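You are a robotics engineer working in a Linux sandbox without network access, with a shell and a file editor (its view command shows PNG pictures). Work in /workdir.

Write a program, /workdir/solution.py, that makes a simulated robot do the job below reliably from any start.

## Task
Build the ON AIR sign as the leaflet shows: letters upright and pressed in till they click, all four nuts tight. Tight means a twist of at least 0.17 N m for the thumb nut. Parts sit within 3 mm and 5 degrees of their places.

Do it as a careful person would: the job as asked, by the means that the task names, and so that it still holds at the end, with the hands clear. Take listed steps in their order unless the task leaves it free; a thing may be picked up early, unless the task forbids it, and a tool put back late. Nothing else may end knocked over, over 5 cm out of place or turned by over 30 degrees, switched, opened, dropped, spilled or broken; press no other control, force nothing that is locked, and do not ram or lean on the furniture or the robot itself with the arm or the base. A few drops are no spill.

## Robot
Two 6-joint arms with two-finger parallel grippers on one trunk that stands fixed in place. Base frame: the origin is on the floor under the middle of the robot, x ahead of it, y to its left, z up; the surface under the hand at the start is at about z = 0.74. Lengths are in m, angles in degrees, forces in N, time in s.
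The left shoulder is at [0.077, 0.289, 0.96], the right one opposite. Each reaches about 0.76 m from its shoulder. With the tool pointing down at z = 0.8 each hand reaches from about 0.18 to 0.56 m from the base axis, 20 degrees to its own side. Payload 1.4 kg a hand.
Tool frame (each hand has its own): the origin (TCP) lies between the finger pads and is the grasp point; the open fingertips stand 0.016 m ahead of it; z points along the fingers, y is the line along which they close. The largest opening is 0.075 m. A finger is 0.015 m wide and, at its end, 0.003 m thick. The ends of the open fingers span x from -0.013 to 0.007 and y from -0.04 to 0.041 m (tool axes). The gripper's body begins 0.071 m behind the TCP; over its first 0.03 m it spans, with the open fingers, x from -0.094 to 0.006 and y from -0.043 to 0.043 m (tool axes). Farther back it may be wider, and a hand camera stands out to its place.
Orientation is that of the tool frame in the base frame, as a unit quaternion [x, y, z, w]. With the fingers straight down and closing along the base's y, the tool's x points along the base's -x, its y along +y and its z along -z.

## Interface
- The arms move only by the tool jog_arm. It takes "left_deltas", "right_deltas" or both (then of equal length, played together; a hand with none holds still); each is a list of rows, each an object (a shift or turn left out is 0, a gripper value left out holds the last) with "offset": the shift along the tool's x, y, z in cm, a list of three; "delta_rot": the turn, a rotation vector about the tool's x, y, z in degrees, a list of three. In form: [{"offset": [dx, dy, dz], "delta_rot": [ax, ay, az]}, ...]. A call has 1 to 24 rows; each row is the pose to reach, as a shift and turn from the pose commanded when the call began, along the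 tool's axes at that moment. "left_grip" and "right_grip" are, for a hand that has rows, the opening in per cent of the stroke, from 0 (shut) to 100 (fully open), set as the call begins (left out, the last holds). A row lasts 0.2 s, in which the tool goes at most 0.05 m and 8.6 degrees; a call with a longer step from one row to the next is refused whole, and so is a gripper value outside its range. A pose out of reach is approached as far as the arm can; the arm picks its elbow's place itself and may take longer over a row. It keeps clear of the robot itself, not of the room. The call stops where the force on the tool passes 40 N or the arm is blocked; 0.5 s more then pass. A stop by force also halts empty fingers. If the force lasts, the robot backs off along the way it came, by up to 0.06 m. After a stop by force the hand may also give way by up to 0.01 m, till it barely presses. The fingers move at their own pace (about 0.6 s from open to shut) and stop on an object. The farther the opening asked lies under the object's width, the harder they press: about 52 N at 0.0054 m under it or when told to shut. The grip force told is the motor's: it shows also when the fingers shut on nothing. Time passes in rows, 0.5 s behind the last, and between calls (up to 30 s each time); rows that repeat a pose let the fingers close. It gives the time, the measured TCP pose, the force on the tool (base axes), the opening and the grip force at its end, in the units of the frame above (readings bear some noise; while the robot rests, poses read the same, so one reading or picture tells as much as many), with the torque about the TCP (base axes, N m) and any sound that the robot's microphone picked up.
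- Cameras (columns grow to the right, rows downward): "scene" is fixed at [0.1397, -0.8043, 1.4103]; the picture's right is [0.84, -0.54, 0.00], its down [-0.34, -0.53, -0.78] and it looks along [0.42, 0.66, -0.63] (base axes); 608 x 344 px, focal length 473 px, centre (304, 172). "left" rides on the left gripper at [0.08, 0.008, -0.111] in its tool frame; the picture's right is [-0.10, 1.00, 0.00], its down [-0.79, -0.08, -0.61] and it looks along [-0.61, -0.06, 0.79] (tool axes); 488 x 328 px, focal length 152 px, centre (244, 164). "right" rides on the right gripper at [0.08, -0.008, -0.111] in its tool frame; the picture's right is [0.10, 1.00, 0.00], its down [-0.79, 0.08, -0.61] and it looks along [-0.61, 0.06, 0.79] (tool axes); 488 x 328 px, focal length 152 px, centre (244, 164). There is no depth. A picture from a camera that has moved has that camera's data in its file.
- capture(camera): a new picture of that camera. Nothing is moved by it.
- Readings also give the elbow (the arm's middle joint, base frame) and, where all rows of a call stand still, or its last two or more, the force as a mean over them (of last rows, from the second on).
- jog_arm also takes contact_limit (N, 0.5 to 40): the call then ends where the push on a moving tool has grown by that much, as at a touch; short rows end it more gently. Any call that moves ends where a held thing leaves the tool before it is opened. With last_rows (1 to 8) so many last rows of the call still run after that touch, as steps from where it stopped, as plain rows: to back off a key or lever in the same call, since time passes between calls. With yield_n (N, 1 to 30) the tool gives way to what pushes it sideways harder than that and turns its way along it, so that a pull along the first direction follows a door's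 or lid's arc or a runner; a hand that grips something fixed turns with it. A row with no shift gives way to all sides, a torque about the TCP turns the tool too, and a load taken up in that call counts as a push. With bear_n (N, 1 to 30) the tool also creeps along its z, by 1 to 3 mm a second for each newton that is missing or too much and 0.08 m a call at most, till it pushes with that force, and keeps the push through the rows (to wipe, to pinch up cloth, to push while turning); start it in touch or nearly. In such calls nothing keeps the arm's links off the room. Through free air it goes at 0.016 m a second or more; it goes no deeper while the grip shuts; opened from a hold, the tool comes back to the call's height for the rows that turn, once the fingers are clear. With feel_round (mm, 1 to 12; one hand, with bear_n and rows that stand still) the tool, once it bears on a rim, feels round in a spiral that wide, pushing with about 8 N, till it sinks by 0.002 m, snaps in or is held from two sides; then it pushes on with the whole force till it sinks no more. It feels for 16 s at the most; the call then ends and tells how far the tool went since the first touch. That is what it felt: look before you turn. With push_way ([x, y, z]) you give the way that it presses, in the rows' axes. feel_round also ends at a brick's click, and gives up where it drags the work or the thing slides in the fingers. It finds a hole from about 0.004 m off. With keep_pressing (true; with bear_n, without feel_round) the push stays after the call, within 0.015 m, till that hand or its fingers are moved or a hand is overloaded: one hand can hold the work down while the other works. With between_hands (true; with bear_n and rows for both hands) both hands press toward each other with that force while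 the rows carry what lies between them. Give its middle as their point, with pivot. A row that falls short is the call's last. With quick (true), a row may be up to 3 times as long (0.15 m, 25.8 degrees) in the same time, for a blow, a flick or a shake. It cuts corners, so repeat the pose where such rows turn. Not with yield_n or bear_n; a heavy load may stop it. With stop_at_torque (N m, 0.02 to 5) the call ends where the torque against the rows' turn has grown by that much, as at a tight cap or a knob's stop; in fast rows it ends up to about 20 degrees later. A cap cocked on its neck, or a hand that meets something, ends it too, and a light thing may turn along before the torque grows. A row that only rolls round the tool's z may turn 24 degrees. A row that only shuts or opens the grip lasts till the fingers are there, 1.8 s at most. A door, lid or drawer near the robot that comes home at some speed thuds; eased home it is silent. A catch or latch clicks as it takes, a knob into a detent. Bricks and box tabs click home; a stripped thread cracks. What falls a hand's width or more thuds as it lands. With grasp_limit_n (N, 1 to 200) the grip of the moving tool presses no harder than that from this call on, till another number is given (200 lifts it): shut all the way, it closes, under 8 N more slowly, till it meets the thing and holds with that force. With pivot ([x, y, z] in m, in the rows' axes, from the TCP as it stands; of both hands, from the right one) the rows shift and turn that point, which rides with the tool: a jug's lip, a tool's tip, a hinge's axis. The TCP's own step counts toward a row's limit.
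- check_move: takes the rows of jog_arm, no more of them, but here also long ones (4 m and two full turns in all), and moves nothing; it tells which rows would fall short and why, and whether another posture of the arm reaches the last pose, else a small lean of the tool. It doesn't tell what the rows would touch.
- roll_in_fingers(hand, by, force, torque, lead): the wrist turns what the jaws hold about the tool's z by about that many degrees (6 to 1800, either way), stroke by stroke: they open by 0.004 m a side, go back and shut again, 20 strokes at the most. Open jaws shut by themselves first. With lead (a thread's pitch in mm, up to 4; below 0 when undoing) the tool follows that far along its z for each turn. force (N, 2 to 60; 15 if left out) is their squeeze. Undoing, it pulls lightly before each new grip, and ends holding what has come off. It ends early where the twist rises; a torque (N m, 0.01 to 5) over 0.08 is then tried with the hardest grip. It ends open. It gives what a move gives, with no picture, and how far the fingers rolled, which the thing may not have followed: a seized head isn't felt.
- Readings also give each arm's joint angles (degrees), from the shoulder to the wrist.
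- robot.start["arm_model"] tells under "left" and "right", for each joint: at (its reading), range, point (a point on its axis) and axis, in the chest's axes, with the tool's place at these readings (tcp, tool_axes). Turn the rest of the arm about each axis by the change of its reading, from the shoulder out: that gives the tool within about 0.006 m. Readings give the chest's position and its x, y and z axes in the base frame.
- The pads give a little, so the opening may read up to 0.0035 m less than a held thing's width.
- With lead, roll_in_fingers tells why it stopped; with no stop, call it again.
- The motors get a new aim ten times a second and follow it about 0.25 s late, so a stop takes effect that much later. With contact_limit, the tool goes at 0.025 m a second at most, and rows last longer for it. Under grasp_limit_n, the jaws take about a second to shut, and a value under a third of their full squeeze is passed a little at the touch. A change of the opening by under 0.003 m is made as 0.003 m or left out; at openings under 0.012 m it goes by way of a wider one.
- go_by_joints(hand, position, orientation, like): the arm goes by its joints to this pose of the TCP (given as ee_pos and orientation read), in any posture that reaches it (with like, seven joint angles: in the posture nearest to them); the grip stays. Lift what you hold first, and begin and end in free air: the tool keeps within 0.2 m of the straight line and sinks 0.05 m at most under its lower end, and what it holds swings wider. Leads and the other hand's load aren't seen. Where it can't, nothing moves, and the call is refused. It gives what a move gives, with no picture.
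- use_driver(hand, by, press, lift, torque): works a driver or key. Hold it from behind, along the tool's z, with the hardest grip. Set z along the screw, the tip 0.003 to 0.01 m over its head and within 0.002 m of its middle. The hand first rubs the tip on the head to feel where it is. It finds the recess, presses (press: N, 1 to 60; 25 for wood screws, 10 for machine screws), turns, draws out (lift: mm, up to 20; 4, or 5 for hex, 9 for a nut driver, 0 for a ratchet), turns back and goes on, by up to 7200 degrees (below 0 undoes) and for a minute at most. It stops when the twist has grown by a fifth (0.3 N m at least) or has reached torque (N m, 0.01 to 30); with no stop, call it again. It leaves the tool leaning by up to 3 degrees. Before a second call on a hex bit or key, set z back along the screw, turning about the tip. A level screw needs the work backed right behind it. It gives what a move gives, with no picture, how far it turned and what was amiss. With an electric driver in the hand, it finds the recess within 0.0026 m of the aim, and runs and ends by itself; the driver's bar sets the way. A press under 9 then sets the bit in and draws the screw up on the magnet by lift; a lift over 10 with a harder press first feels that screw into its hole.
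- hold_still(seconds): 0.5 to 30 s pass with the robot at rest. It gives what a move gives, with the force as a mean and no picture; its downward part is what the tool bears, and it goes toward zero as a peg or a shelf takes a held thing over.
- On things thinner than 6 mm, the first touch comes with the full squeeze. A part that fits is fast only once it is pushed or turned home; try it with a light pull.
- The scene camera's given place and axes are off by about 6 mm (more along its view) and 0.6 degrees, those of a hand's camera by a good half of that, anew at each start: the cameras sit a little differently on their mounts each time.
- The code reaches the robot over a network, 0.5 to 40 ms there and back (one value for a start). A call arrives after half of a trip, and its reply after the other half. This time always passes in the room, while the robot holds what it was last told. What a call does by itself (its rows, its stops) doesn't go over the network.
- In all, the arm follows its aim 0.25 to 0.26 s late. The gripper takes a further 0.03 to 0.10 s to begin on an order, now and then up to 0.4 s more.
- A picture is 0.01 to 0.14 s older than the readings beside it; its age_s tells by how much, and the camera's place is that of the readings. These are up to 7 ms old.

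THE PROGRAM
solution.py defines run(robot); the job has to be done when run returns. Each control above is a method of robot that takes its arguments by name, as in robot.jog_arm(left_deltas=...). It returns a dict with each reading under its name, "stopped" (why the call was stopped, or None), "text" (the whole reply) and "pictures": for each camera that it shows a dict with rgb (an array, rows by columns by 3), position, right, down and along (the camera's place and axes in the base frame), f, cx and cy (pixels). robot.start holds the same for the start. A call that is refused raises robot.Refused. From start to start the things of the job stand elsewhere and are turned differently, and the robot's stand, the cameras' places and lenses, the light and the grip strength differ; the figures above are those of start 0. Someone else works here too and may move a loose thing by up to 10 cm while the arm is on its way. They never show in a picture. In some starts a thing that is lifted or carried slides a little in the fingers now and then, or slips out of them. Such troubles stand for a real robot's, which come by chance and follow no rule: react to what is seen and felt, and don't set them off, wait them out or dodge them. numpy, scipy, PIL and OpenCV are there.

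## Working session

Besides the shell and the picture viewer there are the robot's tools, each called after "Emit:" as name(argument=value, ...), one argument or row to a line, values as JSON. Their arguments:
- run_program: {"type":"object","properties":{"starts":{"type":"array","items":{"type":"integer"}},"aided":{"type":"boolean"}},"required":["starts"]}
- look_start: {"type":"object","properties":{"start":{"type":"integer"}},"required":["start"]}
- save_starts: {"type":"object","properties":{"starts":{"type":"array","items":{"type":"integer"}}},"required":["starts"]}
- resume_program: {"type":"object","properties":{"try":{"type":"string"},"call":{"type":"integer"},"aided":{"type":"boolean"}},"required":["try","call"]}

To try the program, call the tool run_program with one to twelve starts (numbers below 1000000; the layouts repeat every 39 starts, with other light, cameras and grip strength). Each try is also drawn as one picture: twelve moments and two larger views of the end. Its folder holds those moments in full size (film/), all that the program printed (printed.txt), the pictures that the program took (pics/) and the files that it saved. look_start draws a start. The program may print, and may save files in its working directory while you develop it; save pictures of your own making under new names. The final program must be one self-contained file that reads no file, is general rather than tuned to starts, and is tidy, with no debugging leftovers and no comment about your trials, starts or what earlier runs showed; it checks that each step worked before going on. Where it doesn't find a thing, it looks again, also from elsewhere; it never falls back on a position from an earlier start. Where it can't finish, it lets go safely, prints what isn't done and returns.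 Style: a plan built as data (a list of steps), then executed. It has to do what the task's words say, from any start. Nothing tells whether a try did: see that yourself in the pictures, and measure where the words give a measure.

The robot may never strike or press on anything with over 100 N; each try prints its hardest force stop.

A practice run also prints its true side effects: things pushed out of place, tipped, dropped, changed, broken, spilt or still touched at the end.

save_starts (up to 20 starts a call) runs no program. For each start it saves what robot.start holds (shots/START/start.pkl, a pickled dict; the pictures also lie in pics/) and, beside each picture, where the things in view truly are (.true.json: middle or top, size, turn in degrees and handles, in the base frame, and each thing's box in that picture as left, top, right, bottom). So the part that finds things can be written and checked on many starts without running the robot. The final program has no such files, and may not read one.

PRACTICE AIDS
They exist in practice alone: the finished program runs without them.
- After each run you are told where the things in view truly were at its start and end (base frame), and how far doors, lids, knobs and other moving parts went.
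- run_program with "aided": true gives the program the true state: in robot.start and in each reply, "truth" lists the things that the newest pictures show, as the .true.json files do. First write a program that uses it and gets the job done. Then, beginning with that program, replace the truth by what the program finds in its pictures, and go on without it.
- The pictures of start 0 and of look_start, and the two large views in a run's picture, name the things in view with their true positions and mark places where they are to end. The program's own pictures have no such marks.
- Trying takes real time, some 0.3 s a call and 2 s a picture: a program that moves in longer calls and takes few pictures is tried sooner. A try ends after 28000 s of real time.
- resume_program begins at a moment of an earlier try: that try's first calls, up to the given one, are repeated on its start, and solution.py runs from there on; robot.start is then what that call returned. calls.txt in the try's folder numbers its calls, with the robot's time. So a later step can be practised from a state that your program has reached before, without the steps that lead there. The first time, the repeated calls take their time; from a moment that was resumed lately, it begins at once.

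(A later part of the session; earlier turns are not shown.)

Emit:
run_program(
  starts=[273,283,286,287,291,294,299,303,305,306,311,278],
)

```text
start 273: the program ran to its end; ended at 2746 s after 1575 calls; force stops 0; side effects: none; picture: runs/102_start273/film.png
truly, at the start (base frame, m): sign case middle [0.511, -0.101, 0.768], turned -88.0 degrees; spacer sleeve middle [0.364, -0.353, 0.75], turned 102.0 degrees; spacer sleeve middle [0.409, -0.346, 0.75], turned -139.0 degrees; spacer sleeve middle [0.518, -0.337, 0.75], turned -12.0 degrees; spacer sleeve middle [0.35, -0.247, 0.75], turned 31.0 degrees; clear cover middle [0.622, -0.069, 0.802], turned -88.0 degrees; red letter tile middle [0.377, 0.009, 0.749], turned 132.0 degrees; orange letter tile middle [0.377, 0.287, 0.749], turned -61.0 degrees; yellow letter tile middle [0.49, 0.328, 0.749], turned -103.0 degrees; green letter tile middle [0.607, 0.181, 0.749], turned -35.0 degrees; blue letter tile middle [0.397, 0.144, 0.749], turned 21.0 degrees; thumb nut middle [0.5, -0.423, 0.747], turned 72.0 degrees; thumb nut middle [0.384, -0.153, 0.747], turned 109.0 degrees; thumb nut middle [0.744, -0.182, 0.747], turned 35.0 degrees; thumb nut middle [0.572, -0.496, 0.747], turned -41.0 degrees; cover stand middle [0.622, -0.069, 0.752], turned -88.0 degrees
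truly, at the end (base frame, m): sign case middle [0.511, -0.101, 0.768], turned -89.0 degrees; spacer sleeve middle [0.472, 0.06, 0.771], turned 1.0 degrees; spacer sleeve middle [0.544, 0.062, 0.771], turned 66.0 degrees; clear cover middle [0.511, -0.1, 0.783], turned -89.0 degrees; red letter tile middle [0.509, 0.015, 0.766], turned 91.0 degrees; orange letter tile middle [0.51, -0.037, 0.766], turned -89.0 degrees; yellow letter tile middle [0.511, -0.113, 0.766], turned -89.0 degrees; green letter tile middle [0.512, -0.165, 0.766], turned -89.0 degrees; blue letter tile middle [0.513, -0.217, 0.766], turned -89.0 degrees; thumb nut middle [0.472, 0.061, 0.793], turned 112.0 degrees; thumb nut middle [0.544, 0.062, 0.793], turned 109.0 degrees; thumb nut middle [0.477, -0.263, 0.793], turned 3.0 degrees
Setback (press in the letter O): the O has not clicked
Setback (press in the letter R): the R does not go onto its place
The sign is built.

start 283: the program ran to its end; ended at 1993 s after 1014 calls; force stops 0; side effects: none; picture: runs/102_start283/film.png
truly, at the start (base frame, m): sign case middle [0.461, 0.003, 0.768], turned -90.0 degrees; spacer sleeve middle [0.27, -0.216, 0.75], turned 38.0 degrees; spacer sleeve middle [0.307, -0.101, 0.75], turned 123.0 degrees; spacer sleeve middle [0.419, -0.367, 0.75], turned -140.0 degrees; spacer sleeve middle [0.329, -0.211, 0.75], turned -134.0 degrees; clear cover middle [0.565, 0.013, 0.802], turned -87.0 degrees; red letter tile middle [0.307, 0.221, 0.749], turned 64.0 degrees; orange letter tile middle [0.298, 0.357, 0.749], turned -18.0 degrees; yellow letter tile middle [0.785, 0.125, 0.749], turned 101.0 degrees; green letter tile middle [0.323, -0.002, 0.749], turned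 140.0 degrees; blue letter tile middle [0.376, 0.449, 0.749], turned 40.0 degrees; thumb nut middle [0.63, -0.114, 0.747], turned -2.0 degrees; thumb nut middle [0.318, -0.266, 0.747], turned 125.0 degrees; thumb nut middle [0.513, -0.425, 0.747], turned -43.0 degrees; thumb nut middle [0.453, -0.268, 0.747], turned 10.0 degrees; cover stand middle [0.565, 0.013, 0.752], turned -87.0 degrees
truly, at the end (base frame, m): sign case middle [0.46, 0.004, 0.768], turned -90.0 degrees; spacer sleeve middle [0.425, 0.166, 0.771], turned -84.0 degrees; spacer sleeve middle [0.497, 0.166, 0.771], turned 98.0 degrees; spacer sleeve middle [0.425, -0.158, 0.771], turned -110.0 degrees; spacer sleeve middle [0.496, -0.158, 0.771], turned -67.0 degrees; clear cover middle [0.461, 0.003, 0.783], turned -90.0 degrees; red letter tile middle [0.46, 0.12, 0.766], turned -90.0 degrees; orange letter tile middle [0.46, 0.068, 0.766], turned -90.0 degrees; yellow letter tile middle [0.46, -0.008, 0.766], turned -90.0 degrees; green letter tile middle [0.46, -0.06, 0.766], turned -90.0 degrees; blue letter tile middle [0.46, -0.112, 0.766], turned -90.0 degrees; thumb nut middle [0.496, 0.166, 0.793], turned 63.0 degrees; thumb nut middle [0.496, -0.158, 0.793], turned 117.0 degrees; thumb nut middle [0.424, -0.158, 0.793], turned -20.0 degrees; thumb nut middle [0.424, 0.166, 0.793], turned 85.0 degrees
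The sign is built.

start 286: the program ran to its end; ended at 2491 s after 1320 calls; force stops 0; side effects: none; picture: runs/102_start286/film.png
truly, at the start (base frame, m): sign case middle [0.521, -0.105, 0.768], turned -90.0 degrees; spacer sleeve middle [0.515, -0.525, 0.75], turned -71.0 degrees; spacer sleeve middle [0.362, -0.525, 0.75], turned -145.0 degrees; spacer sleeve middle [0.373, -0.162, 0.75], turned 170.0 degrees; spacer sleeve middle [0.416, -0.24, 0.75], turned 140.0 degrees; clear cover middle [0.634, -0.112, 0.802], turned -91.0 degrees; red letter tile middle [0.345, 0.118, 0.749], turned 7.0 degrees; orange letter tile middle [0.717, 0.037, 0.749], turned 107.0 degrees; yellow letter tile middle [0.405, -0.035, 0.749], turned -7.0 degrees; green letter tile middle [0.429, 0.209, 0.749], turned 60.0 degrees; blue letter tile middle [0.526, 0.214, 0.749], turned -34.0 degrees; thumb nut middle [0.4, -0.336, 0.747], turned 6.0 degrees; thumb nut middle [0.547, -0.413, 0.747], turned -32.0 degrees; thumb nut middle [0.718, -0.06, 0.747], turned 52.0 degrees; thumb nut middle [0.415, -0.394, 0.747], turned -136.0 degrees; cover stand middle [0.634, -0.112, 0.752], turned -91.0 degrees
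truly, at the end (base frame, m): sign case middle [0.522, -0.106, 0.768], turned -91.0 degrees; spacer sleeve middle [0.559, 0.056, 0.771], turned -158.0 degrees; spacer sleeve middle [0.488, 0.057, 0.771], turned 34.0 degrees; clear cover middle [0.522, -0.107, 0.783], turned -90.0 degrees; red letter tile middle [0.524, 0.01, 0.766], turned 89.0 degrees; orange letter tile middle [0.523, -0.042, 0.766], turned -91.0 degrees; yellow letter tile middle [0.522, -0.118, 0.766], turned -91.0 degrees; green letter tile middle [0.521, -0.17, 0.766], turned 89.0 degrees; blue letter tile middle [0.52, -0.222, 0.766], turned -90.0 degrees; thumb nut middle [0.56, 0.055, 0.793], turned 133.0 degrees; thumb nut middle [0.556, -0.269, 0.793], turned 153.0 degrees; thumb nut middle [0.484, -0.268, 0.793], turned -42.0 degrees; thumb nut middle [0.488, 0.056, 0.793], turned 21.0 degrees
Setback (press in the letter R): the R has not clicked
Setback (put a sleeve on stud 4): the sleeve is not on its stud
The sign is built.

start 287: the program ran to its end; ended at 2150 s after 1116 calls; force stops 0; side effects: none; picture: runs/102_start287/film.png
truly, at the start (base frame, m): sign case middle [0.475, -0.104, 0.768], turned -91.0 degrees; spacer sleeve middle [0.537, -0.369, 0.75], turned 132.0 degrees; spacer sleeve middle [0.282, -0.218, 0.75], turned 167.0 degrees; spacer sleeve middle [0.661, -0.241, 0.75], turned 38.0 degrees; spacer sleeve middle [0.497, -0.369, 0.75], turned -68.0 degrees; clear cover middle [0.603, -0.027, 0.802], turned -80.0 degrees; red letter tile middle [0.477, 0.14, 0.749], turned 46.0 degrees; orange letter tile middle [0.445, 0.32, 0.749], turned 114.0 degrees; yellow letter tile middle [0.344, 0.104, 0.749], turned 110.0 degrees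; green letter tile middle [0.311, 0.246, 0.749], turned -68.0 degrees; blue letter tile middle [0.309, -0.035, 0.749], turned -138.0 degrees; thumb nut middle [0.307, -0.415, 0.747], turned -80.0 degrees; thumb nut middle [0.675, -0.43, 0.747], turned 164.0 degrees; thumb nut middle [0.606, -0.477, 0.747], turned 127.0 degrees; thumb nut middle [0.368, -0.252, 0.747], turned -94.0 degrees; cover stand middle [0.603, -0.027, 0.752], turned -80.0 degrees
truly, at the end (base frame, m): sign case middle [0.475, -0.103, 0.768], turned -90.0 degrees; spacer sleeve middle [0.438, -0.264, 0.771], turned 158.0 degrees; spacer sleeve middle [0.51, 0.059, 0.771], turned 97.0 degrees; spacer sleeve middle [0.439, 0.059, 0.771], turned -116.0 degrees; clear cover middle [0.476, -0.104, 0.783], turned -90.0 degrees; red letter tile middle [0.475, 0.013, 0.766], turned 90.0 degrees; orange letter tile middle [0.475, -0.039, 0.766], turned 90.0 degrees; yellow letter tile middle [0.475, -0.115, 0.766], turned -90.0 degrees; green letter tile middle [0.474, -0.167, 0.766], turned -90.0 degrees; blue letter tile middle [0.474, -0.219, 0.766], turned -90.0 degrees; thumb nut middle [0.439, 0.059, 0.793], turned -128.0 degrees; thumb nut middle [0.438, -0.265, 0.793], turned 160.0 degrees; thumb nut middle [0.51, -0.265, 0.793], turned 171.0 degrees; thumb nut middle [0.511, 0.059, 0.793], turned -159.0 degrees
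Setback (press in the letter I): the I is not where it was
The sign is built.

start 291: the program ran to its end; ended at 2005 s after 1047 calls; force stops 0; side effects: none; picture: runs/102_start291/film.png
truly, at the start (base frame, m): sign case middle [0.403, -0.046, 0.768], turned -85.0 degrees; spacer sleeve middle [0.47, -0.409, 0.75], turned 101.0 degrees; spacer sleeve middle [0.258, -0.129, 0.75], turned -125.0 degrees; spacer sleeve middle [0.25, -0.2, 0.75], turned 35.0 degrees; spacer sleeve middle [0.379, -0.512, 0.75], turned -75.0 degrees; clear cover middle [0.551, -0.085, 0.802], turned -86.0 degrees; red letter tile middle [0.28, 0.194, 0.749], turned 18.0 degrees; orange letter tile middle [0.267, -0.007, 0.749], turned 45.0 degrees; yellow letter tile middle [0.554, 0.177, 0.749], turned -79.0 degrees; green letter tile middle [0.294, 0.286, 0.749], turned 162.0 degrees; blue letter tile middle [0.52, 0.288, 0.749], turned 55.0 degrees; thumb nut middle [0.62, -0.117, 0.747], turned -129.0 degrees; thumb nut middle [0.362, -0.361, 0.747], turned -33.0 degrees; thumb nut middle [0.208, -0.102, 0.747], turned 124.0 degrees; thumb nut middle [0.562, -0.375, 0.747], turned 142.0 degrees; cover stand middle [0.551, -0.085, 0.752], turned -86.0 degrees
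truly, at the end (base frame, m): sign case middle [0.404, -0.046, 0.768], turned -85.0 degrees; spacer sleeve middle [0.355, 0.113, 0.771], turned -89.0 degrees; spacer sleeve middle [0.426, 0.118, 0.771], turned -89.0 degrees; spacer sleeve middle [0.381, -0.21, 0.771], turned -2.0 degrees; spacer sleeve middle [0.452, -0.204, 0.771], turned 34.0 degrees; clear cover middle [0.403, -0.047, 0.783], turned -85.0 degrees; red letter tile middle [0.394, 0.07, 0.766], turned 95.0 degrees; orange letter tile middle [0.399, 0.018, 0.766], turned 95.0 degrees; yellow letter tile middle [0.405, -0.058, 0.766], turned -85.0 degrees; green letter tile middle [0.409, -0.11, 0.766], turned 94.0 degrees; blue letter tile middle [0.413, -0.162, 0.766], turned -85.0 degrees; thumb nut middle [0.381, -0.21, 0.793], turned -142.0 degrees; thumb nut middle [0.355, 0.113, 0.793], turned -98.0 degrees; thumb nut middle [0.427, 0.118, 0.793], turned 65.0 degrees; thumb nut middle [0.453, -0.204, 0.793], turned 52.0 degrees
Setback (lay the cover over the studs): the cover has slipped from the fingers
The sign is built.

start 294: the program ran to its end; ended at 2100 s after 1113 calls; force stops 0; side effects: none; picture: runs/102_start294/film.png
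truly, at the start (base frame, m): sign case middle [0.525, 0.054, 0.768], turned -90.0 degrees; spacer sleeve middle [0.524, -0.168, 0.75], turned 24.0 degrees; spacer sleeve middle [0.35, -0.171, 0.75], turned 48.0 degrees; spacer sleeve middle [0.668, -0.238, 0.75], turned 23.0 degrees; spacer sleeve middle [0.384, -0.024, 0.75], turned 43.0 degrees; clear cover middle [0.653, 0.049, 0.802], turned -75.0 degrees; red letter tile middle [0.418, 0.438, 0.749], turned -31.0 degrees; orange letter tile middle [0.638, 0.359, 0.749], turned 158.0 degrees; yellow letter tile middle [0.407, 0.089, 0.749], turned -62.0 degrees; green letter tile middle [0.52, 0.337, 0.749], turned 53.0 degrees; blue letter tile middle [0.386, 0.241, 0.749], turned 142.0 degrees; thumb nut middle [0.521, -0.219, 0.747], turned -156.0 degrees; thumb nut middle [0.434, -0.29, 0.747], turned -105.0 degrees; thumb nut middle [0.422, -0.1, 0.747], turned 88.0 degrees; thumb nut middle [0.515, -0.286, 0.747], turned -61.0 degrees; cover stand middle [0.653, 0.049, 0.752], turned -75.0 degrees
truly, at the end (base frame, m): sign case middle [0.526, 0.055, 0.768], turned -89.0 degrees; spacer sleeve middle [0.565, -0.106, 0.771], turned -34.0 degrees; spacer sleeve middle [0.488, 0.217, 0.771], turned 101.0 degrees; spacer sleeve middle [0.493, -0.107, 0.771], turned 39.0 degrees; spacer sleeve middle [0.559, 0.217, 0.771], turned -36.0 degrees; clear cover middle [0.526, 0.056, 0.783], turned -89.0 degrees; red letter tile middle [0.524, 0.171, 0.766], turned -89.0 degrees; orange letter tile middle [0.525, 0.119, 0.766], turned -89.0 degrees; yellow letter tile middle [0.527, 0.043, 0.766], turned -89.0 degrees; green letter tile middle [0.528, -0.009, 0.766], turned -89.0 degrees; blue letter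 tile middle [0.529, -0.061, 0.766], turned -89.0 degrees; thumb nut middle [0.487, 0.216, 0.793], turned -101.0 degrees; thumb nut middle [0.493, -0.108, 0.793], turned -148.0 degrees; thumb nut middle [0.559, 0.218, 0.793], turned 101.0 degrees; thumb nut middle [0.565, -0.106, 0.793], turned -69.0 degrees
The sign is built.

start 299: the program ran to its end; ended at 2130 s after 1119 calls; force stops 0; side effects: none; picture: runs/102_start299/film.png
truly, at the start (base frame, m): sign case middle [0.505, -0.1, 0.768], turned -90.0 degrees; spacer sleeve middle [0.436, -0.401, 0.75], turned -107.0 degrees; spacer sleeve middle [0.447, -0.483, 0.75], turned 101.0 degrees; spacer sleeve middle [0.479, -0.419, 0.75], turned -76.0 degrees; spacer sleeve middle [0.672, -0.387, 0.75], turned -26.0 degrees; clear cover middle [0.639, -0.072, 0.802], turned -71.0 degrees; red letter tile middle [0.422, 0.285, 0.749], turned 130.0 degrees; orange letter tile middle [0.381, 0.021, 0.749], turned 108.0 degrees; yellow letter tile middle [0.616, 0.301, 0.749], turned 10.0 degrees; green letter tile middle [0.412, 0.197, 0.749], turned -71.0 degrees; blue letter tile middle [0.57, 0.16, 0.749], turned -177.0 degrees; thumb nut middle [0.397, -0.143, 0.747], turned -54.0 degrees; thumb nut middle [0.624, -0.406, 0.747], turned 100.0 degrees; thumb nut middle [0.638, -0.292, 0.747], turned 104.0 degrees; thumb nut middle [0.385, -0.276, 0.747], turned -13.0 degrees; cover stand middle [0.639, -0.072, 0.752], turned -71.0 degrees
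truly, at the end (base frame, m): sign case middle [0.505, -0.1, 0.768], turned -90.0 degrees; spacer sleeve middle [0.469, -0.262, 0.771], turned -92.0 degrees; spacer sleeve middle [0.469, 0.061, 0.771], turned 117.0 degrees; spacer sleeve middle [0.54, -0.262, 0.771], turned -145.0 degrees; spacer sleeve middle [0.54, 0.062, 0.771], turned -56.0 degrees; clear cover middle [0.505, -0.099, 0.783], turned -90.0 degrees; red letter tile middle [0.505, 0.016, 0.766], turned 90.0 degrees; orange letter tile middle [0.505, -0.036, 0.766], turned 90.0 degrees; yellow letter tile middle [0.505, -0.112, 0.766], turned -90.0 degrees; green letter tile middle [0.505, -0.164, 0.766], turned -90.0 degrees; blue letter tile middle [0.505, -0.216, 0.766], turned -90.0 degrees; thumb nut middle [0.541, 0.062, 0.793], turned -39.0 degrees; thumb nut middle [0.469, -0.262, 0.793], turned 93.0 degrees; thumb nut middle [0.541, -0.262, 0.793], turned 161.0 degrees; thumb nut middle [0.469, 0.062, 0.793], turned -68.0 degrees
The sign is built.

start 303: the program ran to its end; ended at 2592 s after 1277 calls; force stops 0; side effects: none; picture: runs/102_start303/film.png
truly, at the start (base frame, m): sign case middle [0.468, 0.024, 0.768], turned -87.0 degrees; spacer sleeve middle [0.478, -0.204, 0.75], turned 38.0 degrees; spacer sleeve middle [0.543, -0.202, 0.75], turned -119.0 degrees; spacer sleeve middle [0.542, -0.287, 0.75], turned -44.0 degrees; spacer sleeve middle [0.347, -0.291, 0.75], turned -81.0 degrees; clear cover middle [0.575, 0.007, 0.802], turned -90.0 degrees; red letter tile middle [0.374, 0.264, 0.749], turned -100.0 degrees; orange letter tile middle [0.325, -0.043, 0.749], turned -64.0 degrees; yellow letter tile middle [0.661, 0.035, 0.749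], turned 142.0 degrees; green letter tile middle [0.415, 0.439, 0.749], turned -91.0 degrees; blue letter tile middle [0.728, 0.245, 0.749], turned -124.0 degrees; thumb nut middle [0.296, -0.126, 0.747], turned 148.0 degrees; thumb nut middle [0.298, -0.211, 0.747], turned -54.0 degrees; thumb nut middle [0.587, -0.255, 0.747], turned -103.0 degrees; thumb nut middle [0.625, -0.125, 0.747], turned 11.0 degrees; cover stand middle [0.575, 0.007, 0.752], turned -90.0 degrees
truly, at the end (base frame, m): sign case middle [0.467, 0.024, 0.768], turned -87.0 degrees; spacer sleeve middle [0.494, 0.188, 0.771], turned 39.0 degrees; spacer sleeve middle [0.423, 0.183, 0.771], turned 23.0 degrees; spacer sleeve middle [0.44, -0.139, 0.771], turned -26.0 degrees; spacer sleeve middle [0.511, -0.136, 0.771], turned 12.0 degrees; clear cover middle [0.466, 0.025, 0.783], turned -87.0 degrees; red letter tile middle [0.461, 0.14, 0.766], turned -87.0 degrees; orange letter tile middle [0.464, 0.088, 0.766], turned -87.0 degrees; yellow letter tile middle [0.468, 0.012, 0.766], turned -87.0 degrees; green letter tile middle [0.471, -0.04, 0.766], turned 93.0 degrees; blue letter tile middle [0.474, -0.091, 0.766], turned -87.0 degrees; thumb nut middle [0.495, 0.188, 0.793], turned -107.0 degrees; thumb nut middle [0.423, 0.184, 0.793], turned -8.0 degrees; thumb nut middle [0.512, -0.135, 0.793], turned -157.0 degrees; thumb nut middle [0.44, -0.139, 0.793], turned 57.0 degrees
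Setback (press in the letter O): the O is not where it was
Setback (lay the cover over the studs): the cover has been moved
Setback (lay the cover over the studs): the cover has been moved
Setback (lay the cover over the studs): the cover has been moved
Setback (lay the cover over the studs): the cover has been moved
Setback (tighten a nut on stud 1): the nut is not where it was
The sign is built.

start 305: the program ran to its end; ended at 2106 s after 1117 calls; force stops 0; side effects: none; picture: runs/102_start305/film.png
truly, at the start (base frame, m): sign case middle [0.35, -0.12, 0.768], turned -93.0 degrees; spacer sleeve middle [0.255, -0.173, 0.75], turned -95.0 degrees; spacer sleeve middle [0.396, -0.37, 0.75], turned 130.0 degrees; spacer sleeve middle [0.566, -0.27, 0.75], turned -74.0 degrees; spacer sleeve middle [0.194, -0.376, 0.75], turned -47.0 degrees; clear cover middle [0.486, -0.203, 0.802], turned -89.0 degrees; red letter tile middle [0.473, 0.107, 0.749], turned -2.0 degrees; orange letter tile middle [0.566, -0.074, 0.749], turned -159.0 degrees; yellow letter tile middle [0.288, 0.182, 0.749], turned 157.0 degrees; green letter tile middle [0.382, 0.273, 0.749], turned -161.0 degrees; blue letter tile middle [0.226, 0.001, 0.749], turned 174.0 degrees; thumb nut middle [0.192, -0.242, 0.747], turned 66.0 degrees; thumb nut middle [0.242, -0.087, 0.747], turned 5.0 degrees; thumb nut middle [0.358, -0.412, 0.747], turned -85.0 degrees; thumb nut middle [0.308, -0.389, 0.747], turned 103.0 degrees; cover stand middle [0.486, -0.203, 0.752], turned -89.0 degrees
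truly, at the end (base frame, m): sign case middle [0.349, -0.119, 0.768], turned -92.0 degrees; spacer sleeve middle [0.391, 0.041, 0.771], turned -55.0 degrees; spacer sleeve middle [0.32, 0.044, 0.771], turned -84.0 degrees; spacer sleeve middle [0.378, -0.283, 0.771], turned 92.0 degrees; spacer sleeve middle [0.306, -0.28, 0.771], turned -32.0 degrees; clear cover middle [0.348, -0.12, 0.783], turned -92.0 degrees; red letter tile middle [0.353, -0.004, 0.766], turned -92.0 degrees; orange letter tile middle [0.351, -0.056, 0.766], turned -92.0 degrees; yellow letter tile middle [0.348, -0.131, 0.766], turned -93.0 degrees; green letter tile middle [0.346, -0.183, 0.766], turned 88.0 degrees; blue letter tile middle [0.344, -0.235, 0.766], turned -93.0 degrees; thumb nut middle [0.306, -0.28, 0.793], turned 54.0 degrees; thumb nut middle [0.391, 0.041, 0.793], turned 34.0 degrees; thumb nut middle [0.378, -0.283, 0.793], turned -89.0 degrees; thumb nut middle [0.319, 0.044, 0.793], turned 154.0 degrees; cover stand middle [0.486, -0.203, 0.752], turned -89.0 degrees
Setback (tighten a nut on stud 1): the nut does not go onto its place
The sign is built.

start 306: the program ran to its end; ended at 2187 s after 1164 calls; force stops 0; side effects: none; picture: runs/102_start306/film.png
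truly, at the start (base frame, m): sign case middle [0.483, 0.013, 0.768], turned -98.0 degrees; spacer sleeve middle [0.641, -0.257, 0.75], turned 41.0 degrees; spacer sleeve middle [0.649, -0.204, 0.75], turned -130.0 degrees; spacer sleeve middle [0.326, -0.131, 0.75], turned -142.0 degrees; spacer sleeve middle [0.563, -0.226, 0.75], turned -167.0 degrees; clear cover middle [0.629, 0.035, 0.802], turned -88.0 degrees; red letter tile middle [0.476, 0.494, 0.749], turned -87.0 degrees; orange letter tile middle [0.634, 0.344, 0.749], turned 121.0 degrees; yellow letter tile middle [0.372, 0.316, 0.749], turned 98.0 degrees; green letter tile middle [0.607, 0.422, 0.749], turned 101.0 degrees; blue letter tile middle [0.542, 0.263, 0.749], turned 103.0 degrees; thumb nut middle [0.325, -0.306, 0.747], turned 155.0 degrees; thumb nut middle [0.534, -0.464, 0.747], turned 67.0 degrees; thumb nut middle [0.507, -0.24, 0.747], turned -23.0 degrees; thumb nut middle [0.406, -0.414, 0.747], turned 50.0 degrees
truly, at the end (base frame, m): sign case middle [0.483, 0.013, 0.768], turned -98.0 degrees; spacer sleeve middle [0.425, -0.142, 0.771], turned 91.0 degrees; spacer sleeve middle [0.496, -0.152, 0.771], turned -154.0 degrees; spacer sleeve middle [0.542, 0.169, 0.771], turned -103.0 degrees; spacer sleeve middle [0.47, 0.178, 0.771], turned -12.0 degrees; clear cover middle [0.483, 0.013, 0.783], turned -98.0 degrees; red letter tile middle [0.499, 0.128, 0.766], turned -98.0 degrees; orange letter tile middle [0.492, 0.077, 0.766], turned 82.0 degrees; yellow letter tile middle [0.481, 0.001, 0.766], turned -98.0 degrees; green letter tile middle [0.474, -0.05, 0.766], turned 82.0 degrees; blue letter tile middle [0.467, -0.102, 0.766], turned -99.0 degrees; thumb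 nut middle [0.47, 0.179, 0.793], turned -139.0 degrees; thumb nut middle [0.425, -0.142, 0.793], turned 10.0 degrees; thumb nut middle [0.541, 0.169, 0.793], turned 120.0 degrees; thumb nut middle [0.496, -0.152, 0.793], turned 70.0 degrees
Setback (tighten a nut on stud 1): the fingers do not come round the nut
The sign is built.

start 311: the program ran to its end; ended at 2120 s after 1150 calls; force stops 0; side effects: none; picture: runs/102_start311/film.png
truly, at the start (base frame, m): sign case middle [0.455, -0.1, 0.768], turned -90.0 degrees; spacer sleeve middle [0.293, -0.053, 0.75], turned -39.0 degrees; spacer sleeve middle [0.279, -0.33, 0.75], turned -157.0 degrees; spacer sleeve middle [0.497, -0.422, 0.75], turned -10.0 degrees; spacer sleeve middle [0.453, -0.527, 0.75], turned 94.0 degrees; clear cover middle [0.609, -0.097, 0.802], turned -97.0 degrees; red letter tile middle [0.418, 0.171, 0.749], turned -131.0 degrees; orange letter tile middle [0.659, 0.21, 0.749], turned -151.0 degrees; yellow letter tile middle [0.332, 0.183, 0.749], turned -117.0 degrees; green letter tile middle [0.501, 0.264, 0.749], turned -8.0 degrees; blue letter tile middle [0.313, -0.149, 0.749], turned -163.0 degrees; thumb nut middle [0.398, -0.39, 0.747], turned -34.0 degrees; thumb nut middle [0.337, -0.24, 0.747], turned 84.0 degrees; thumb nut middle [0.345, -0.328, 0.747], turned 57.0 degrees; thumb nut middle [0.5, -0.466, 0.747], turned 15.0 degrees; cover stand middle [0.609, -0.097, 0.752], turned -97.0 degrees
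truly, at the end (base frame, m): sign case middle [0.455, -0.1, 0.768], turned -91.0 degrees; spacer sleeve middle [0.492, 0.062, 0.771], turned 101.0 degrees; spacer sleeve middle [0.418, -0.262, 0.771], turned -107.0 degrees; spacer sleeve middle [0.489, -0.262, 0.771], turned 60.0 degrees; spacer sleeve middle [0.42, 0.063, 0.771], turned -101.0 degrees; clear cover middle [0.455, -0.101, 0.783], turned -91.0 degrees; red letter tile middle [0.456, 0.016, 0.766], turned -90.0 degrees; orange letter tile middle [0.456, -0.036, 0.766], turned 90.0 degrees; yellow letter tile middle [0.455, -0.112, 0.766], turned -91.0 degrees; green letter tile middle [0.454, -0.164, 0.766], turned -91.0 degrees; blue letter tile middle [0.454, -0.216, 0.766], turned -90.0 degrees; thumb nut middle [0.493, 0.062, 0.793], turned -112.0 degrees; thumb nut middle [0.421, 0.062, 0.793], turned -162.0 degrees; thumb nut middle [0.489, -0.262, 0.793], turned 47.0 degrees; thumb nut middle [0.417, -0.262, 0.793], turned 10.0 degrees
Setback (tighten a nut on stud 1): the fingers do not come round the nut
The sign is built.

start 278: the program ran to its end; ended at 2124 s after 1091 calls; force stops 0; side effects: none; picture: runs/102_start278/film.png
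truly, at the start (base frame, m): sign case middle [0.355, -0.085, 0.768], turned -87.0 degrees; spacer sleeve middle [0.185, -0.357, 0.75], turned -55.0 degrees; spacer sleeve middle [0.237, -0.344, 0.75], turned 5.0 degrees; spacer sleeve middle [0.19, -0.13, 0.75], turned 160.0 degrees; spacer sleeve middle [0.556, -0.249, 0.75], turned 165.0 degrees; clear cover middle [0.473, -0.083, 0.802], turned -89.0 degrees; red letter tile middle [0.215, -0.033, 0.749], turned -60.0 degrees; orange letter tile middle [0.536, 0.082, 0.749], turned 179.0 degrees; yellow letter tile middle [0.557, -0.107, 0.749], turned 3.0 degrees; green letter tile middle [0.313, 0.272, 0.749], turned 175.0 degrees; blue letter tile middle [0.22, 0.138, 0.749], turned -139.0 degrees; thumb nut middle [0.346, -0.352, 0.747], turned 165.0 degrees; thumb nut middle [0.369, -0.445, 0.747], turned -30.0 degrees; thumb nut middle [0.298, -0.353, 0.747], turned 9.0 degrees; thumb nut middle [0.48, -0.383, 0.747], turned -158.0 degrees; cover stand middle [0.473, -0.083, 0.752], turned -89.0 degrees
truly, at the end (base frame, m): sign case middle [0.356, -0.085, 0.768], turned -87.0 degrees; spacer sleeve middle [0.329, -0.248, 0.771], turned -53.0 degrees; spacer sleeve middle [0.309, 0.074, 0.771], turned 159.0 degrees; spacer sleeve middle [0.401, -0.244, 0.771], turned -166.0 degrees; spacer sleeve middle [0.382, 0.079, 0.771], turned -170.0 degrees; clear cover middle [0.355, -0.084, 0.783], turned -87.0 degrees; red letter tile middle [0.349, 0.031, 0.766], turned -87.0 degrees; orange letter tile middle [0.352, -0.021, 0.766], turned 93.0 degrees; yellow letter tile middle [0.356, -0.097, 0.766], turned -87.0 degrees; green letter tile middle [0.359, -0.149, 0.766], turned 94.0 degrees; blue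 letter tile middle [0.362, -0.201, 0.766], turned -86.0 degrees; thumb nut middle [0.329, -0.249, 0.793], turned -176.0 degrees; thumb nut middle [0.401, -0.244, 0.793], turned -1.0 degrees; thumb nut middle [0.382, 0.079, 0.793], turned 126.0 degrees; thumb nut middle [0.31, 0.075, 0.793], turned -96.0 degrees; cover stand middle [0.471, -0.083, 0.752], turned -89.0 degrees
Setback (put a sleeve on stud 4): no sleeve is to be seen
The sign is built.
```

```bash
cd /workdir && ls runs/102_start273 runs/102_start273/film && cat runs/102_start273/printed.txt && tail -3 runs/102_start273/calls.txt && cat probe.py
```

```text
runs/102_start273:
calls.txt
film
film.png
pics
printed.txt
solution.py

runs/102_start273/film:
00_0s.png
01_52s.png
02_133s.png
03_274s.png
04_424s.png
05_651s.png
06_891s.png
07_1098s.png
08_1353s.png
09_1848s.png
10_2277s.png
11_2746s.png
Setback (press in the letter O): the O has not clicked
Setback (press in the letter R): the R does not go onto its place
The sign is built.
1573 2742.4 s jog_arm
1574 2743.6 s jog_arm
1575 2746.5 s jog_arm
def run(robot):
    s=robot.start
    print([l for l in s['text'].split('\n') if not l.startswith(('chest','left'))])
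    r=robot.capture(camera='right');robot.capture(camera='scene');robot.capture(camera='left')
    for t in r['truth']:
        if t['name'] in('blue letter tile','sign case'): print(t['name'],t['centre'],t['yaw'],t['tilt'],t['foot_top_z'])
```

View /workdir/runs/102_start273/film.png

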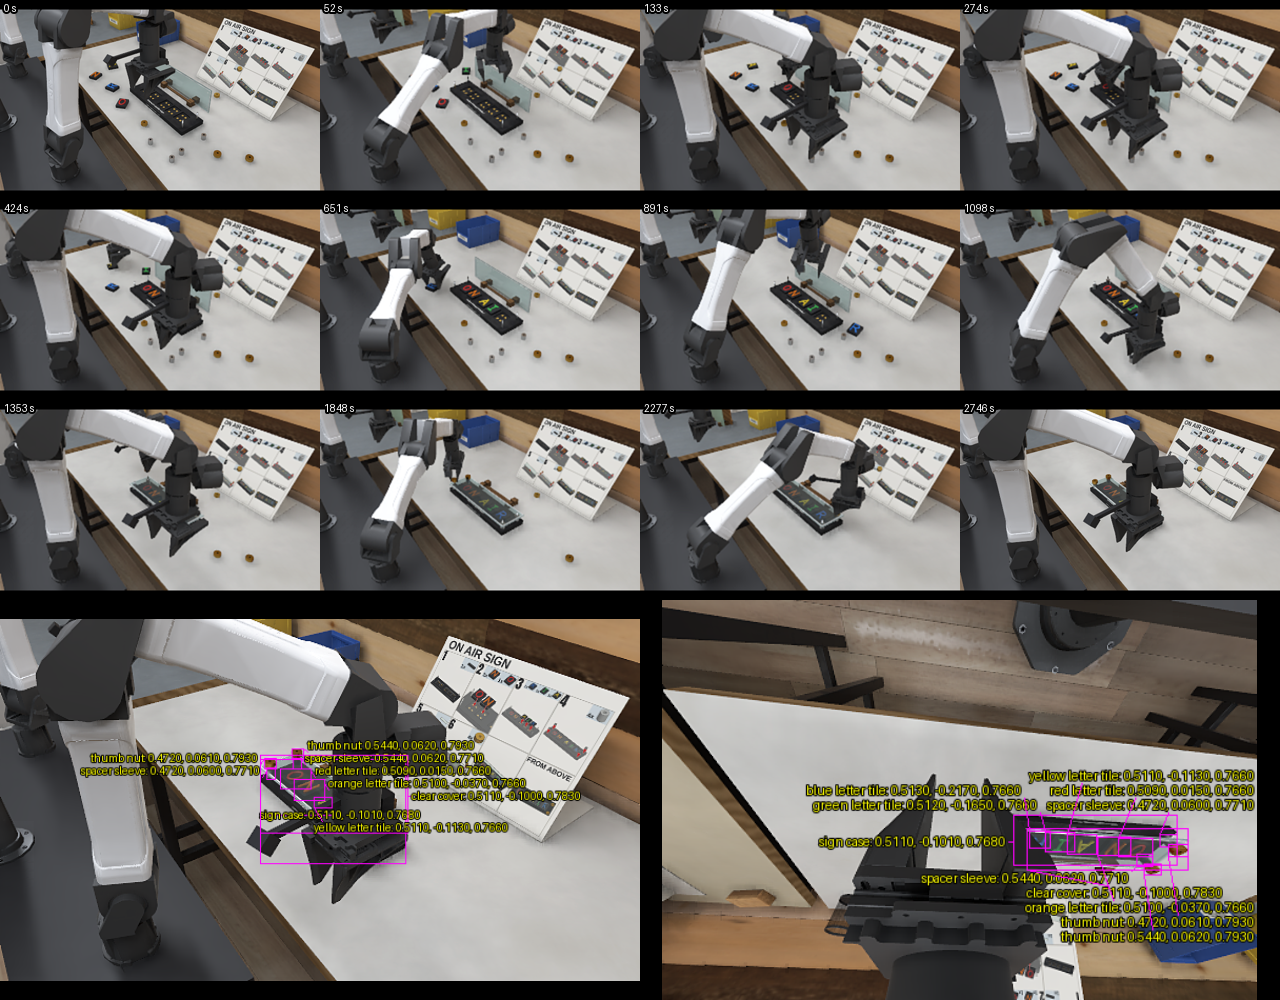

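```bash
cd /workdir && for s in 273 286 287; do tail -1 runs/102_start$s/calls.txt; done
cat > probe2.py <<'EOF'
def run(robot):
    seen = {}
    def look():
        for camera in ('scene', 'left', 'right'):
            for t in robot.capture(camera=camera)['truth']:
                seen[t['name'], tuple(round(v, 3) for v in t['centre'])] = t
    look()
    for turn in (0, 1):
        rows = [{'offset': [0, -1.5 * k, -0.6 * k], 'delta_rot': [0, 0, 0]} for k in range(1, 9)]
        robot.jog_arm(right_deltas=rows)
        look()
    for (name, c), t in sorted(seen.items()):
        print(name, [round(v, 4) for v in t['centre']], t.get('yaw'), t.get('tilt'))
EOF
cp probe2.py solution.py
```

```text
1575 2746.5 s jog_arm
1320 2491.2 s jog_arm
1116 2150.4 s jog_arm
```

Emit:
resume_program(
  try="102_start273",
  call=1575,
  aided=true,
)

```text
start 273: the program ran to its end; ended at 2750 s after 11 calls; force stops 0; side effects: none; picture: runs/103_start273/film.png
truly, at the start (base frame, m): sign case middle [0.511, -0.101, 0.768], turned -88.0 degrees; spacer sleeve middle [0.364, -0.353, 0.75], turned 102.0 degrees; spacer sleeve middle [0.409, -0.346, 0.75], turned -139.0 degrees; spacer sleeve middle [0.518, -0.337, 0.75], turned -12.0 degrees; spacer sleeve middle [0.35, -0.247, 0.75], turned 31.0 degrees; clear cover middle [0.622, -0.069, 0.802], turned -88.0 degrees; red letter tile middle [0.377, 0.009, 0.749], turned 132.0 degrees; orange letter tile middle [0.377, 0.287, 0.749], turned -61.0 degrees; yellow letter tile middle [0.49, 0.328, 0.749], turned -103.0 degrees; green letter tile middle [0.607, 0.181, 0.749], turned -35.0 degrees; blue letter tile middle [0.397, 0.144, 0.749], turned 21.0 degrees; thumb nut middle [0.5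, -0.423, 0.747], turned 72.0 degrees; thumb nut middle [0.384, -0.153, 0.747], turned 109.0 degrees; thumb nut middle [0.744, -0.182, 0.747], turned 35.0 degrees; thumb nut middle [0.572, -0.496, 0.747], turned -41.0 degrees; cover stand middle [0.622, -0.069, 0.752], turned -88.0 degrees
truly, at the end (base frame, m): sign case middle [0.511, -0.101, 0.768], turned -89.0 degrees; spacer sleeve middle [0.548, -0.262, 0.771], turned -171.0 degrees; spacer sleeve middle [0.477, -0.264, 0.771], turned -121.0 degrees; spacer sleeve middle [0.472, 0.06, 0.771], turned 1.0 degrees; spacer sleeve middle [0.544, 0.062, 0.771], turned 66.0 degrees; clear cover middle [0.511, -0.1, 0.783], turned -89.0 degrees; red letter tile middle [0.509, 0.015, 0.766], turned 91.0 degrees; orange letter tile middle [0.51, -0.037, 0.766], turned -89.0 degrees; yellow letter tile middle [0.511, -0.113, 0.766], turned -89.0 degrees; green letter tile middle [0.512, -0.165, 0.766], turned -89.0 degrees; blue letter tile middle [0.513, -0.217, 0.766], turned -89.0 degrees; thumb nut middle [0.472, 0.061, 0.793], turned 112.0 degrees; thumb nut middle [0.544, 0.062, 0.793], turned 109.0 degrees; thumb nut middle [0.477, -0.263, 0.793], turned 3.0 degrees; thumb nut middle [0.549, -0.262, 0.793], turned -36.0 degrees
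blue letter tile [0.513, -0.217, 0.766] -89.0 0
clear cover [0.511, -0.1, 0.783] -89.0 180
green letter tile [0.512, -0.165, 0.766] -89.0 0
orange letter tile [0.51, -0.037, 0.766] -89.0 0
red letter tile [0.509, 0.015, 0.766] 91.0 0
sign case [0.511, -0.101, 0.768] -89.0 0
spacer sleeve [0.472, 0.06, 0.771] 1.0 0
spacer sleeve [0.477, -0.264, 0.771] -121.0 0
spacer sleeve [0.544, 0.062, 0.771] 66.0 0
spacer sleeve [0.548, -0.262, 0.771] -171.0 0
thumb nut [0.472, 0.061, 0.793] 112.0 0
thumb nut [0.477, -0.263, 0.793] 3.0 0
thumb nut [0.544, 0.062, 0.793] 109.0 0
thumb nut [0.549, -0.262, 0.793] -36.0 0
yellow letter tile [0.511, -0.113, 0.766] -89.0 0
```

Emit:
resume_program(
  try="102_start286",
  call=1320,
  aided=true,
)

```text
start 286: the program ran to its end; ended at 2495 s after 11 calls; force stops 0; side effects: none; picture: runs/104_start286/film.png
truly, at the start (base frame, m): sign case middle [0.521, -0.105, 0.768], turned -90.0 degrees; spacer sleeve middle [0.515, -0.525, 0.75], turned -71.0 degrees; spacer sleeve middle [0.362, -0.525, 0.75], turned -145.0 degrees; spacer sleeve middle [0.373, -0.162, 0.75], turned 170.0 degrees; spacer sleeve middle [0.416, -0.24, 0.75], turned 140.0 degrees; clear cover middle [0.634, -0.112, 0.802], turned -91.0 degrees; red letter tile middle [0.345, 0.118, 0.749], turned 7.0 degrees; orange letter tile middle [0.717, 0.037, 0.749], turned 107.0 degrees; yellow letter tile middle [0.405, -0.035, 0.749], turned -7.0 degrees; green letter tile middle [0.429, 0.209, 0.749], turned 60.0 degrees; blue letter tile middle [0.526, 0.214, 0.749], turned -34.0 degrees; thumb nut middle [0.4, -0.336, 0.747], turned 6.0 degrees; thumb nut middle [0.547, -0.413, 0.747], turned -32.0 degrees; thumb nut middle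 [0.718, -0.06, 0.747], turned 52.0 degrees; thumb nut middle [0.415, -0.394, 0.747], turned -136.0 degrees; cover stand middle [0.634, -0.112, 0.752], turned -91.0 degrees
truly, at the end (base frame, m): sign case middle [0.522, -0.106, 0.768], turned -91.0 degrees; spacer sleeve middle [0.483, -0.268, 0.771], turned 53.0 degrees; spacer sleeve middle [0.555, -0.269, 0.771], turned 167.0 degrees; spacer sleeve middle [0.559, 0.056, 0.771], turned -158.0 degrees; spacer sleeve middle [0.488, 0.057, 0.771], turned 34.0 degrees; clear cover middle [0.522, -0.107, 0.783], turned -90.0 degrees; red letter tile middle [0.524, 0.01, 0.766], turned 89.0 degrees; orange letter tile middle [0.523, -0.042, 0.766], turned -91.0 degrees; yellow letter tile middle [0.522, -0.118, 0.766], turned -91.0 degrees; green letter tile middle [0.521, -0.17, 0.766], turned 89.0 degrees; blue letter tile middle [0.52, -0.222, 0.766], turned -90.0 degrees; thumb nut middle [0.56, 0.055, 0.793], turned 133.0 degrees; thumb nut middle [0.556, -0.269, 0.793], turned 153.0 degrees; thumb nut middle [0.484, -0.268, 0.793], turned -42.0 degrees; thumb nut middle [0.488, 0.056, 0.793], turned 21.0 degrees
blue letter tile [0.52, -0.222, 0.766] -90.0 0
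clear cover [0.522, -0.107, 0.783] -90.0 180
green letter tile [0.521, -0.17, 0.766] 89.0 0
orange letter tile [0.523, -0.042, 0.766] -91.0 0
red letter tile [0.524, 0.01, 0.766] 89.0 0
sign case [0.522, -0.106, 0.768] -91.0 0
spacer sleeve [0.483, -0.268, 0.771] 53.0 0
spacer sleeve [0.488, 0.057, 0.771] 34.0 0
spacer sleeve [0.555, -0.269, 0.771] 167.0 0
spacer sleeve [0.559, 0.056, 0.771] -158.0 0
thumb nut [0.484, -0.268, 0.793] -42.0 0
thumb nut [0.488, 0.056, 0.793] 21.0 0
thumb nut [0.556, -0.269, 0.793] 153.0 0
thumb nut [0.56, 0.055, 0.793] 133.0 0
yellow letter tile [0.522, -0.118, 0.766] -91.0 0
```

Emit:
resume_program(
  try="102_start287",
  call=1116,
  aided=true,
)

```text
start 287: the program ran to its end; ended at 2154 s after 11 calls; force stops 0; side effects: none; picture: runs/105_start287/film.png
truly, at the start (base frame, m): sign case middle [0.475, -0.104, 0.768], turned -91.0 degrees; spacer sleeve middle [0.537, -0.369, 0.75], turned 132.0 degrees; spacer sleeve middle [0.282, -0.218, 0.75], turned 167.0 degrees; spacer sleeve middle [0.661, -0.241, 0.75], turned 38.0 degrees; spacer sleeve middle [0.497, -0.369, 0.75], turned -68.0 degrees; clear cover middle [0.603, -0.027, 0.802], turned -80.0 degrees; red letter tile middle [0.477, 0.14, 0.749], turned 46.0 degrees; orange letter tile middle [0.445, 0.32, 0.749], turned 114.0 degrees; yellow letter tile middle [0.344, 0.104, 0.749], turned 110.0 degrees; green letter tile middle [0.311, 0.246, 0.749], turned -68.0 degrees; blue letter tile middle [0.309, -0.035, 0.749], turned -138.0 degrees; thumb nut middle [0.307, -0.415, 0.747], turned -80.0 degrees; thumb nut middle [0.675, -0.43, 0.747], turned 164.0 degrees; thumb nut middle [0.606, -0.477, 0.747], turned 127.0 degrees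; thumb nut middle [0.368, -0.252, 0.747], turned -94.0 degrees; cover stand middle [0.603, -0.027, 0.752], turned -80.0 degrees
truly, at the end (base frame, m): sign case middle [0.475, -0.103, 0.768], turned -90.0 degrees; spacer sleeve middle [0.438, -0.264, 0.771], turned 158.0 degrees; spacer sleeve middle [0.509, -0.265, 0.771], turned 139.0 degrees; spacer sleeve middle [0.51, 0.059, 0.771], turned 97.0 degrees; spacer sleeve middle [0.439, 0.059, 0.771], turned -116.0 degrees; clear cover middle [0.476, -0.104, 0.783], turned -90.0 degrees; red letter tile middle [0.475, 0.013, 0.766], turned 90.0 degrees; orange letter tile middle [0.475, -0.039, 0.766], turned 90.0 degrees; yellow letter tile middle [0.475, -0.115, 0.766], turned -90.0 degrees; green letter tile middle [0.474, -0.167, 0.766], turned -90.0 degrees; blue letter tile middle [0.474, -0.219, 0.766], turned -90.0 degrees; thumb nut middle [0.439, 0.059, 0.793], turned -128.0 degrees; thumb nut middle [0.438, -0.265, 0.793], turned 160.0 degrees; thumb nut middle [0.51, -0.265, 0.793], turned 171.0 degrees; thumb nut middle [0.511, 0.059, 0.793], turned -159.0 degrees
blue letter tile [0.474, -0.219, 0.766] -90.0 0
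clear cover [0.476, -0.104, 0.783] -90.0 180
green letter tile [0.474, -0.167, 0.766] -90.0 0
orange letter tile [0.475, -0.039, 0.766] 90.0 0
red letter tile [0.475, 0.013, 0.766] 90.0 0
sign case [0.475, -0.103, 0.768] -90.0 0
spacer sleeve [0.438, -0.264, 0.771] 158.0 0
spacer sleeve [0.439, 0.059, 0.771] -116.0 0
spacer sleeve [0.509, -0.265, 0.771] 139.0 0
spacer sleeve [0.51, 0.059, 0.771] 97.0 0
thumb nut [0.438, -0.265, 0.793] 160.0 0
thumb nut [0.439, 0.059, 0.793] -128.0 0
thumb nut [0.51, -0.265, 0.793] 171.0 0
thumb nut [0.511, 0.059, 0.793] -159.0 0
yellow letter tile [0.475, -0.115, 0.766] -90.0 0
```

```bash
cd /workdir && cp sol_final_c.py solution.py && cmp solution.py runs/102_start278/solution.py && echo same
```

```text
same
```

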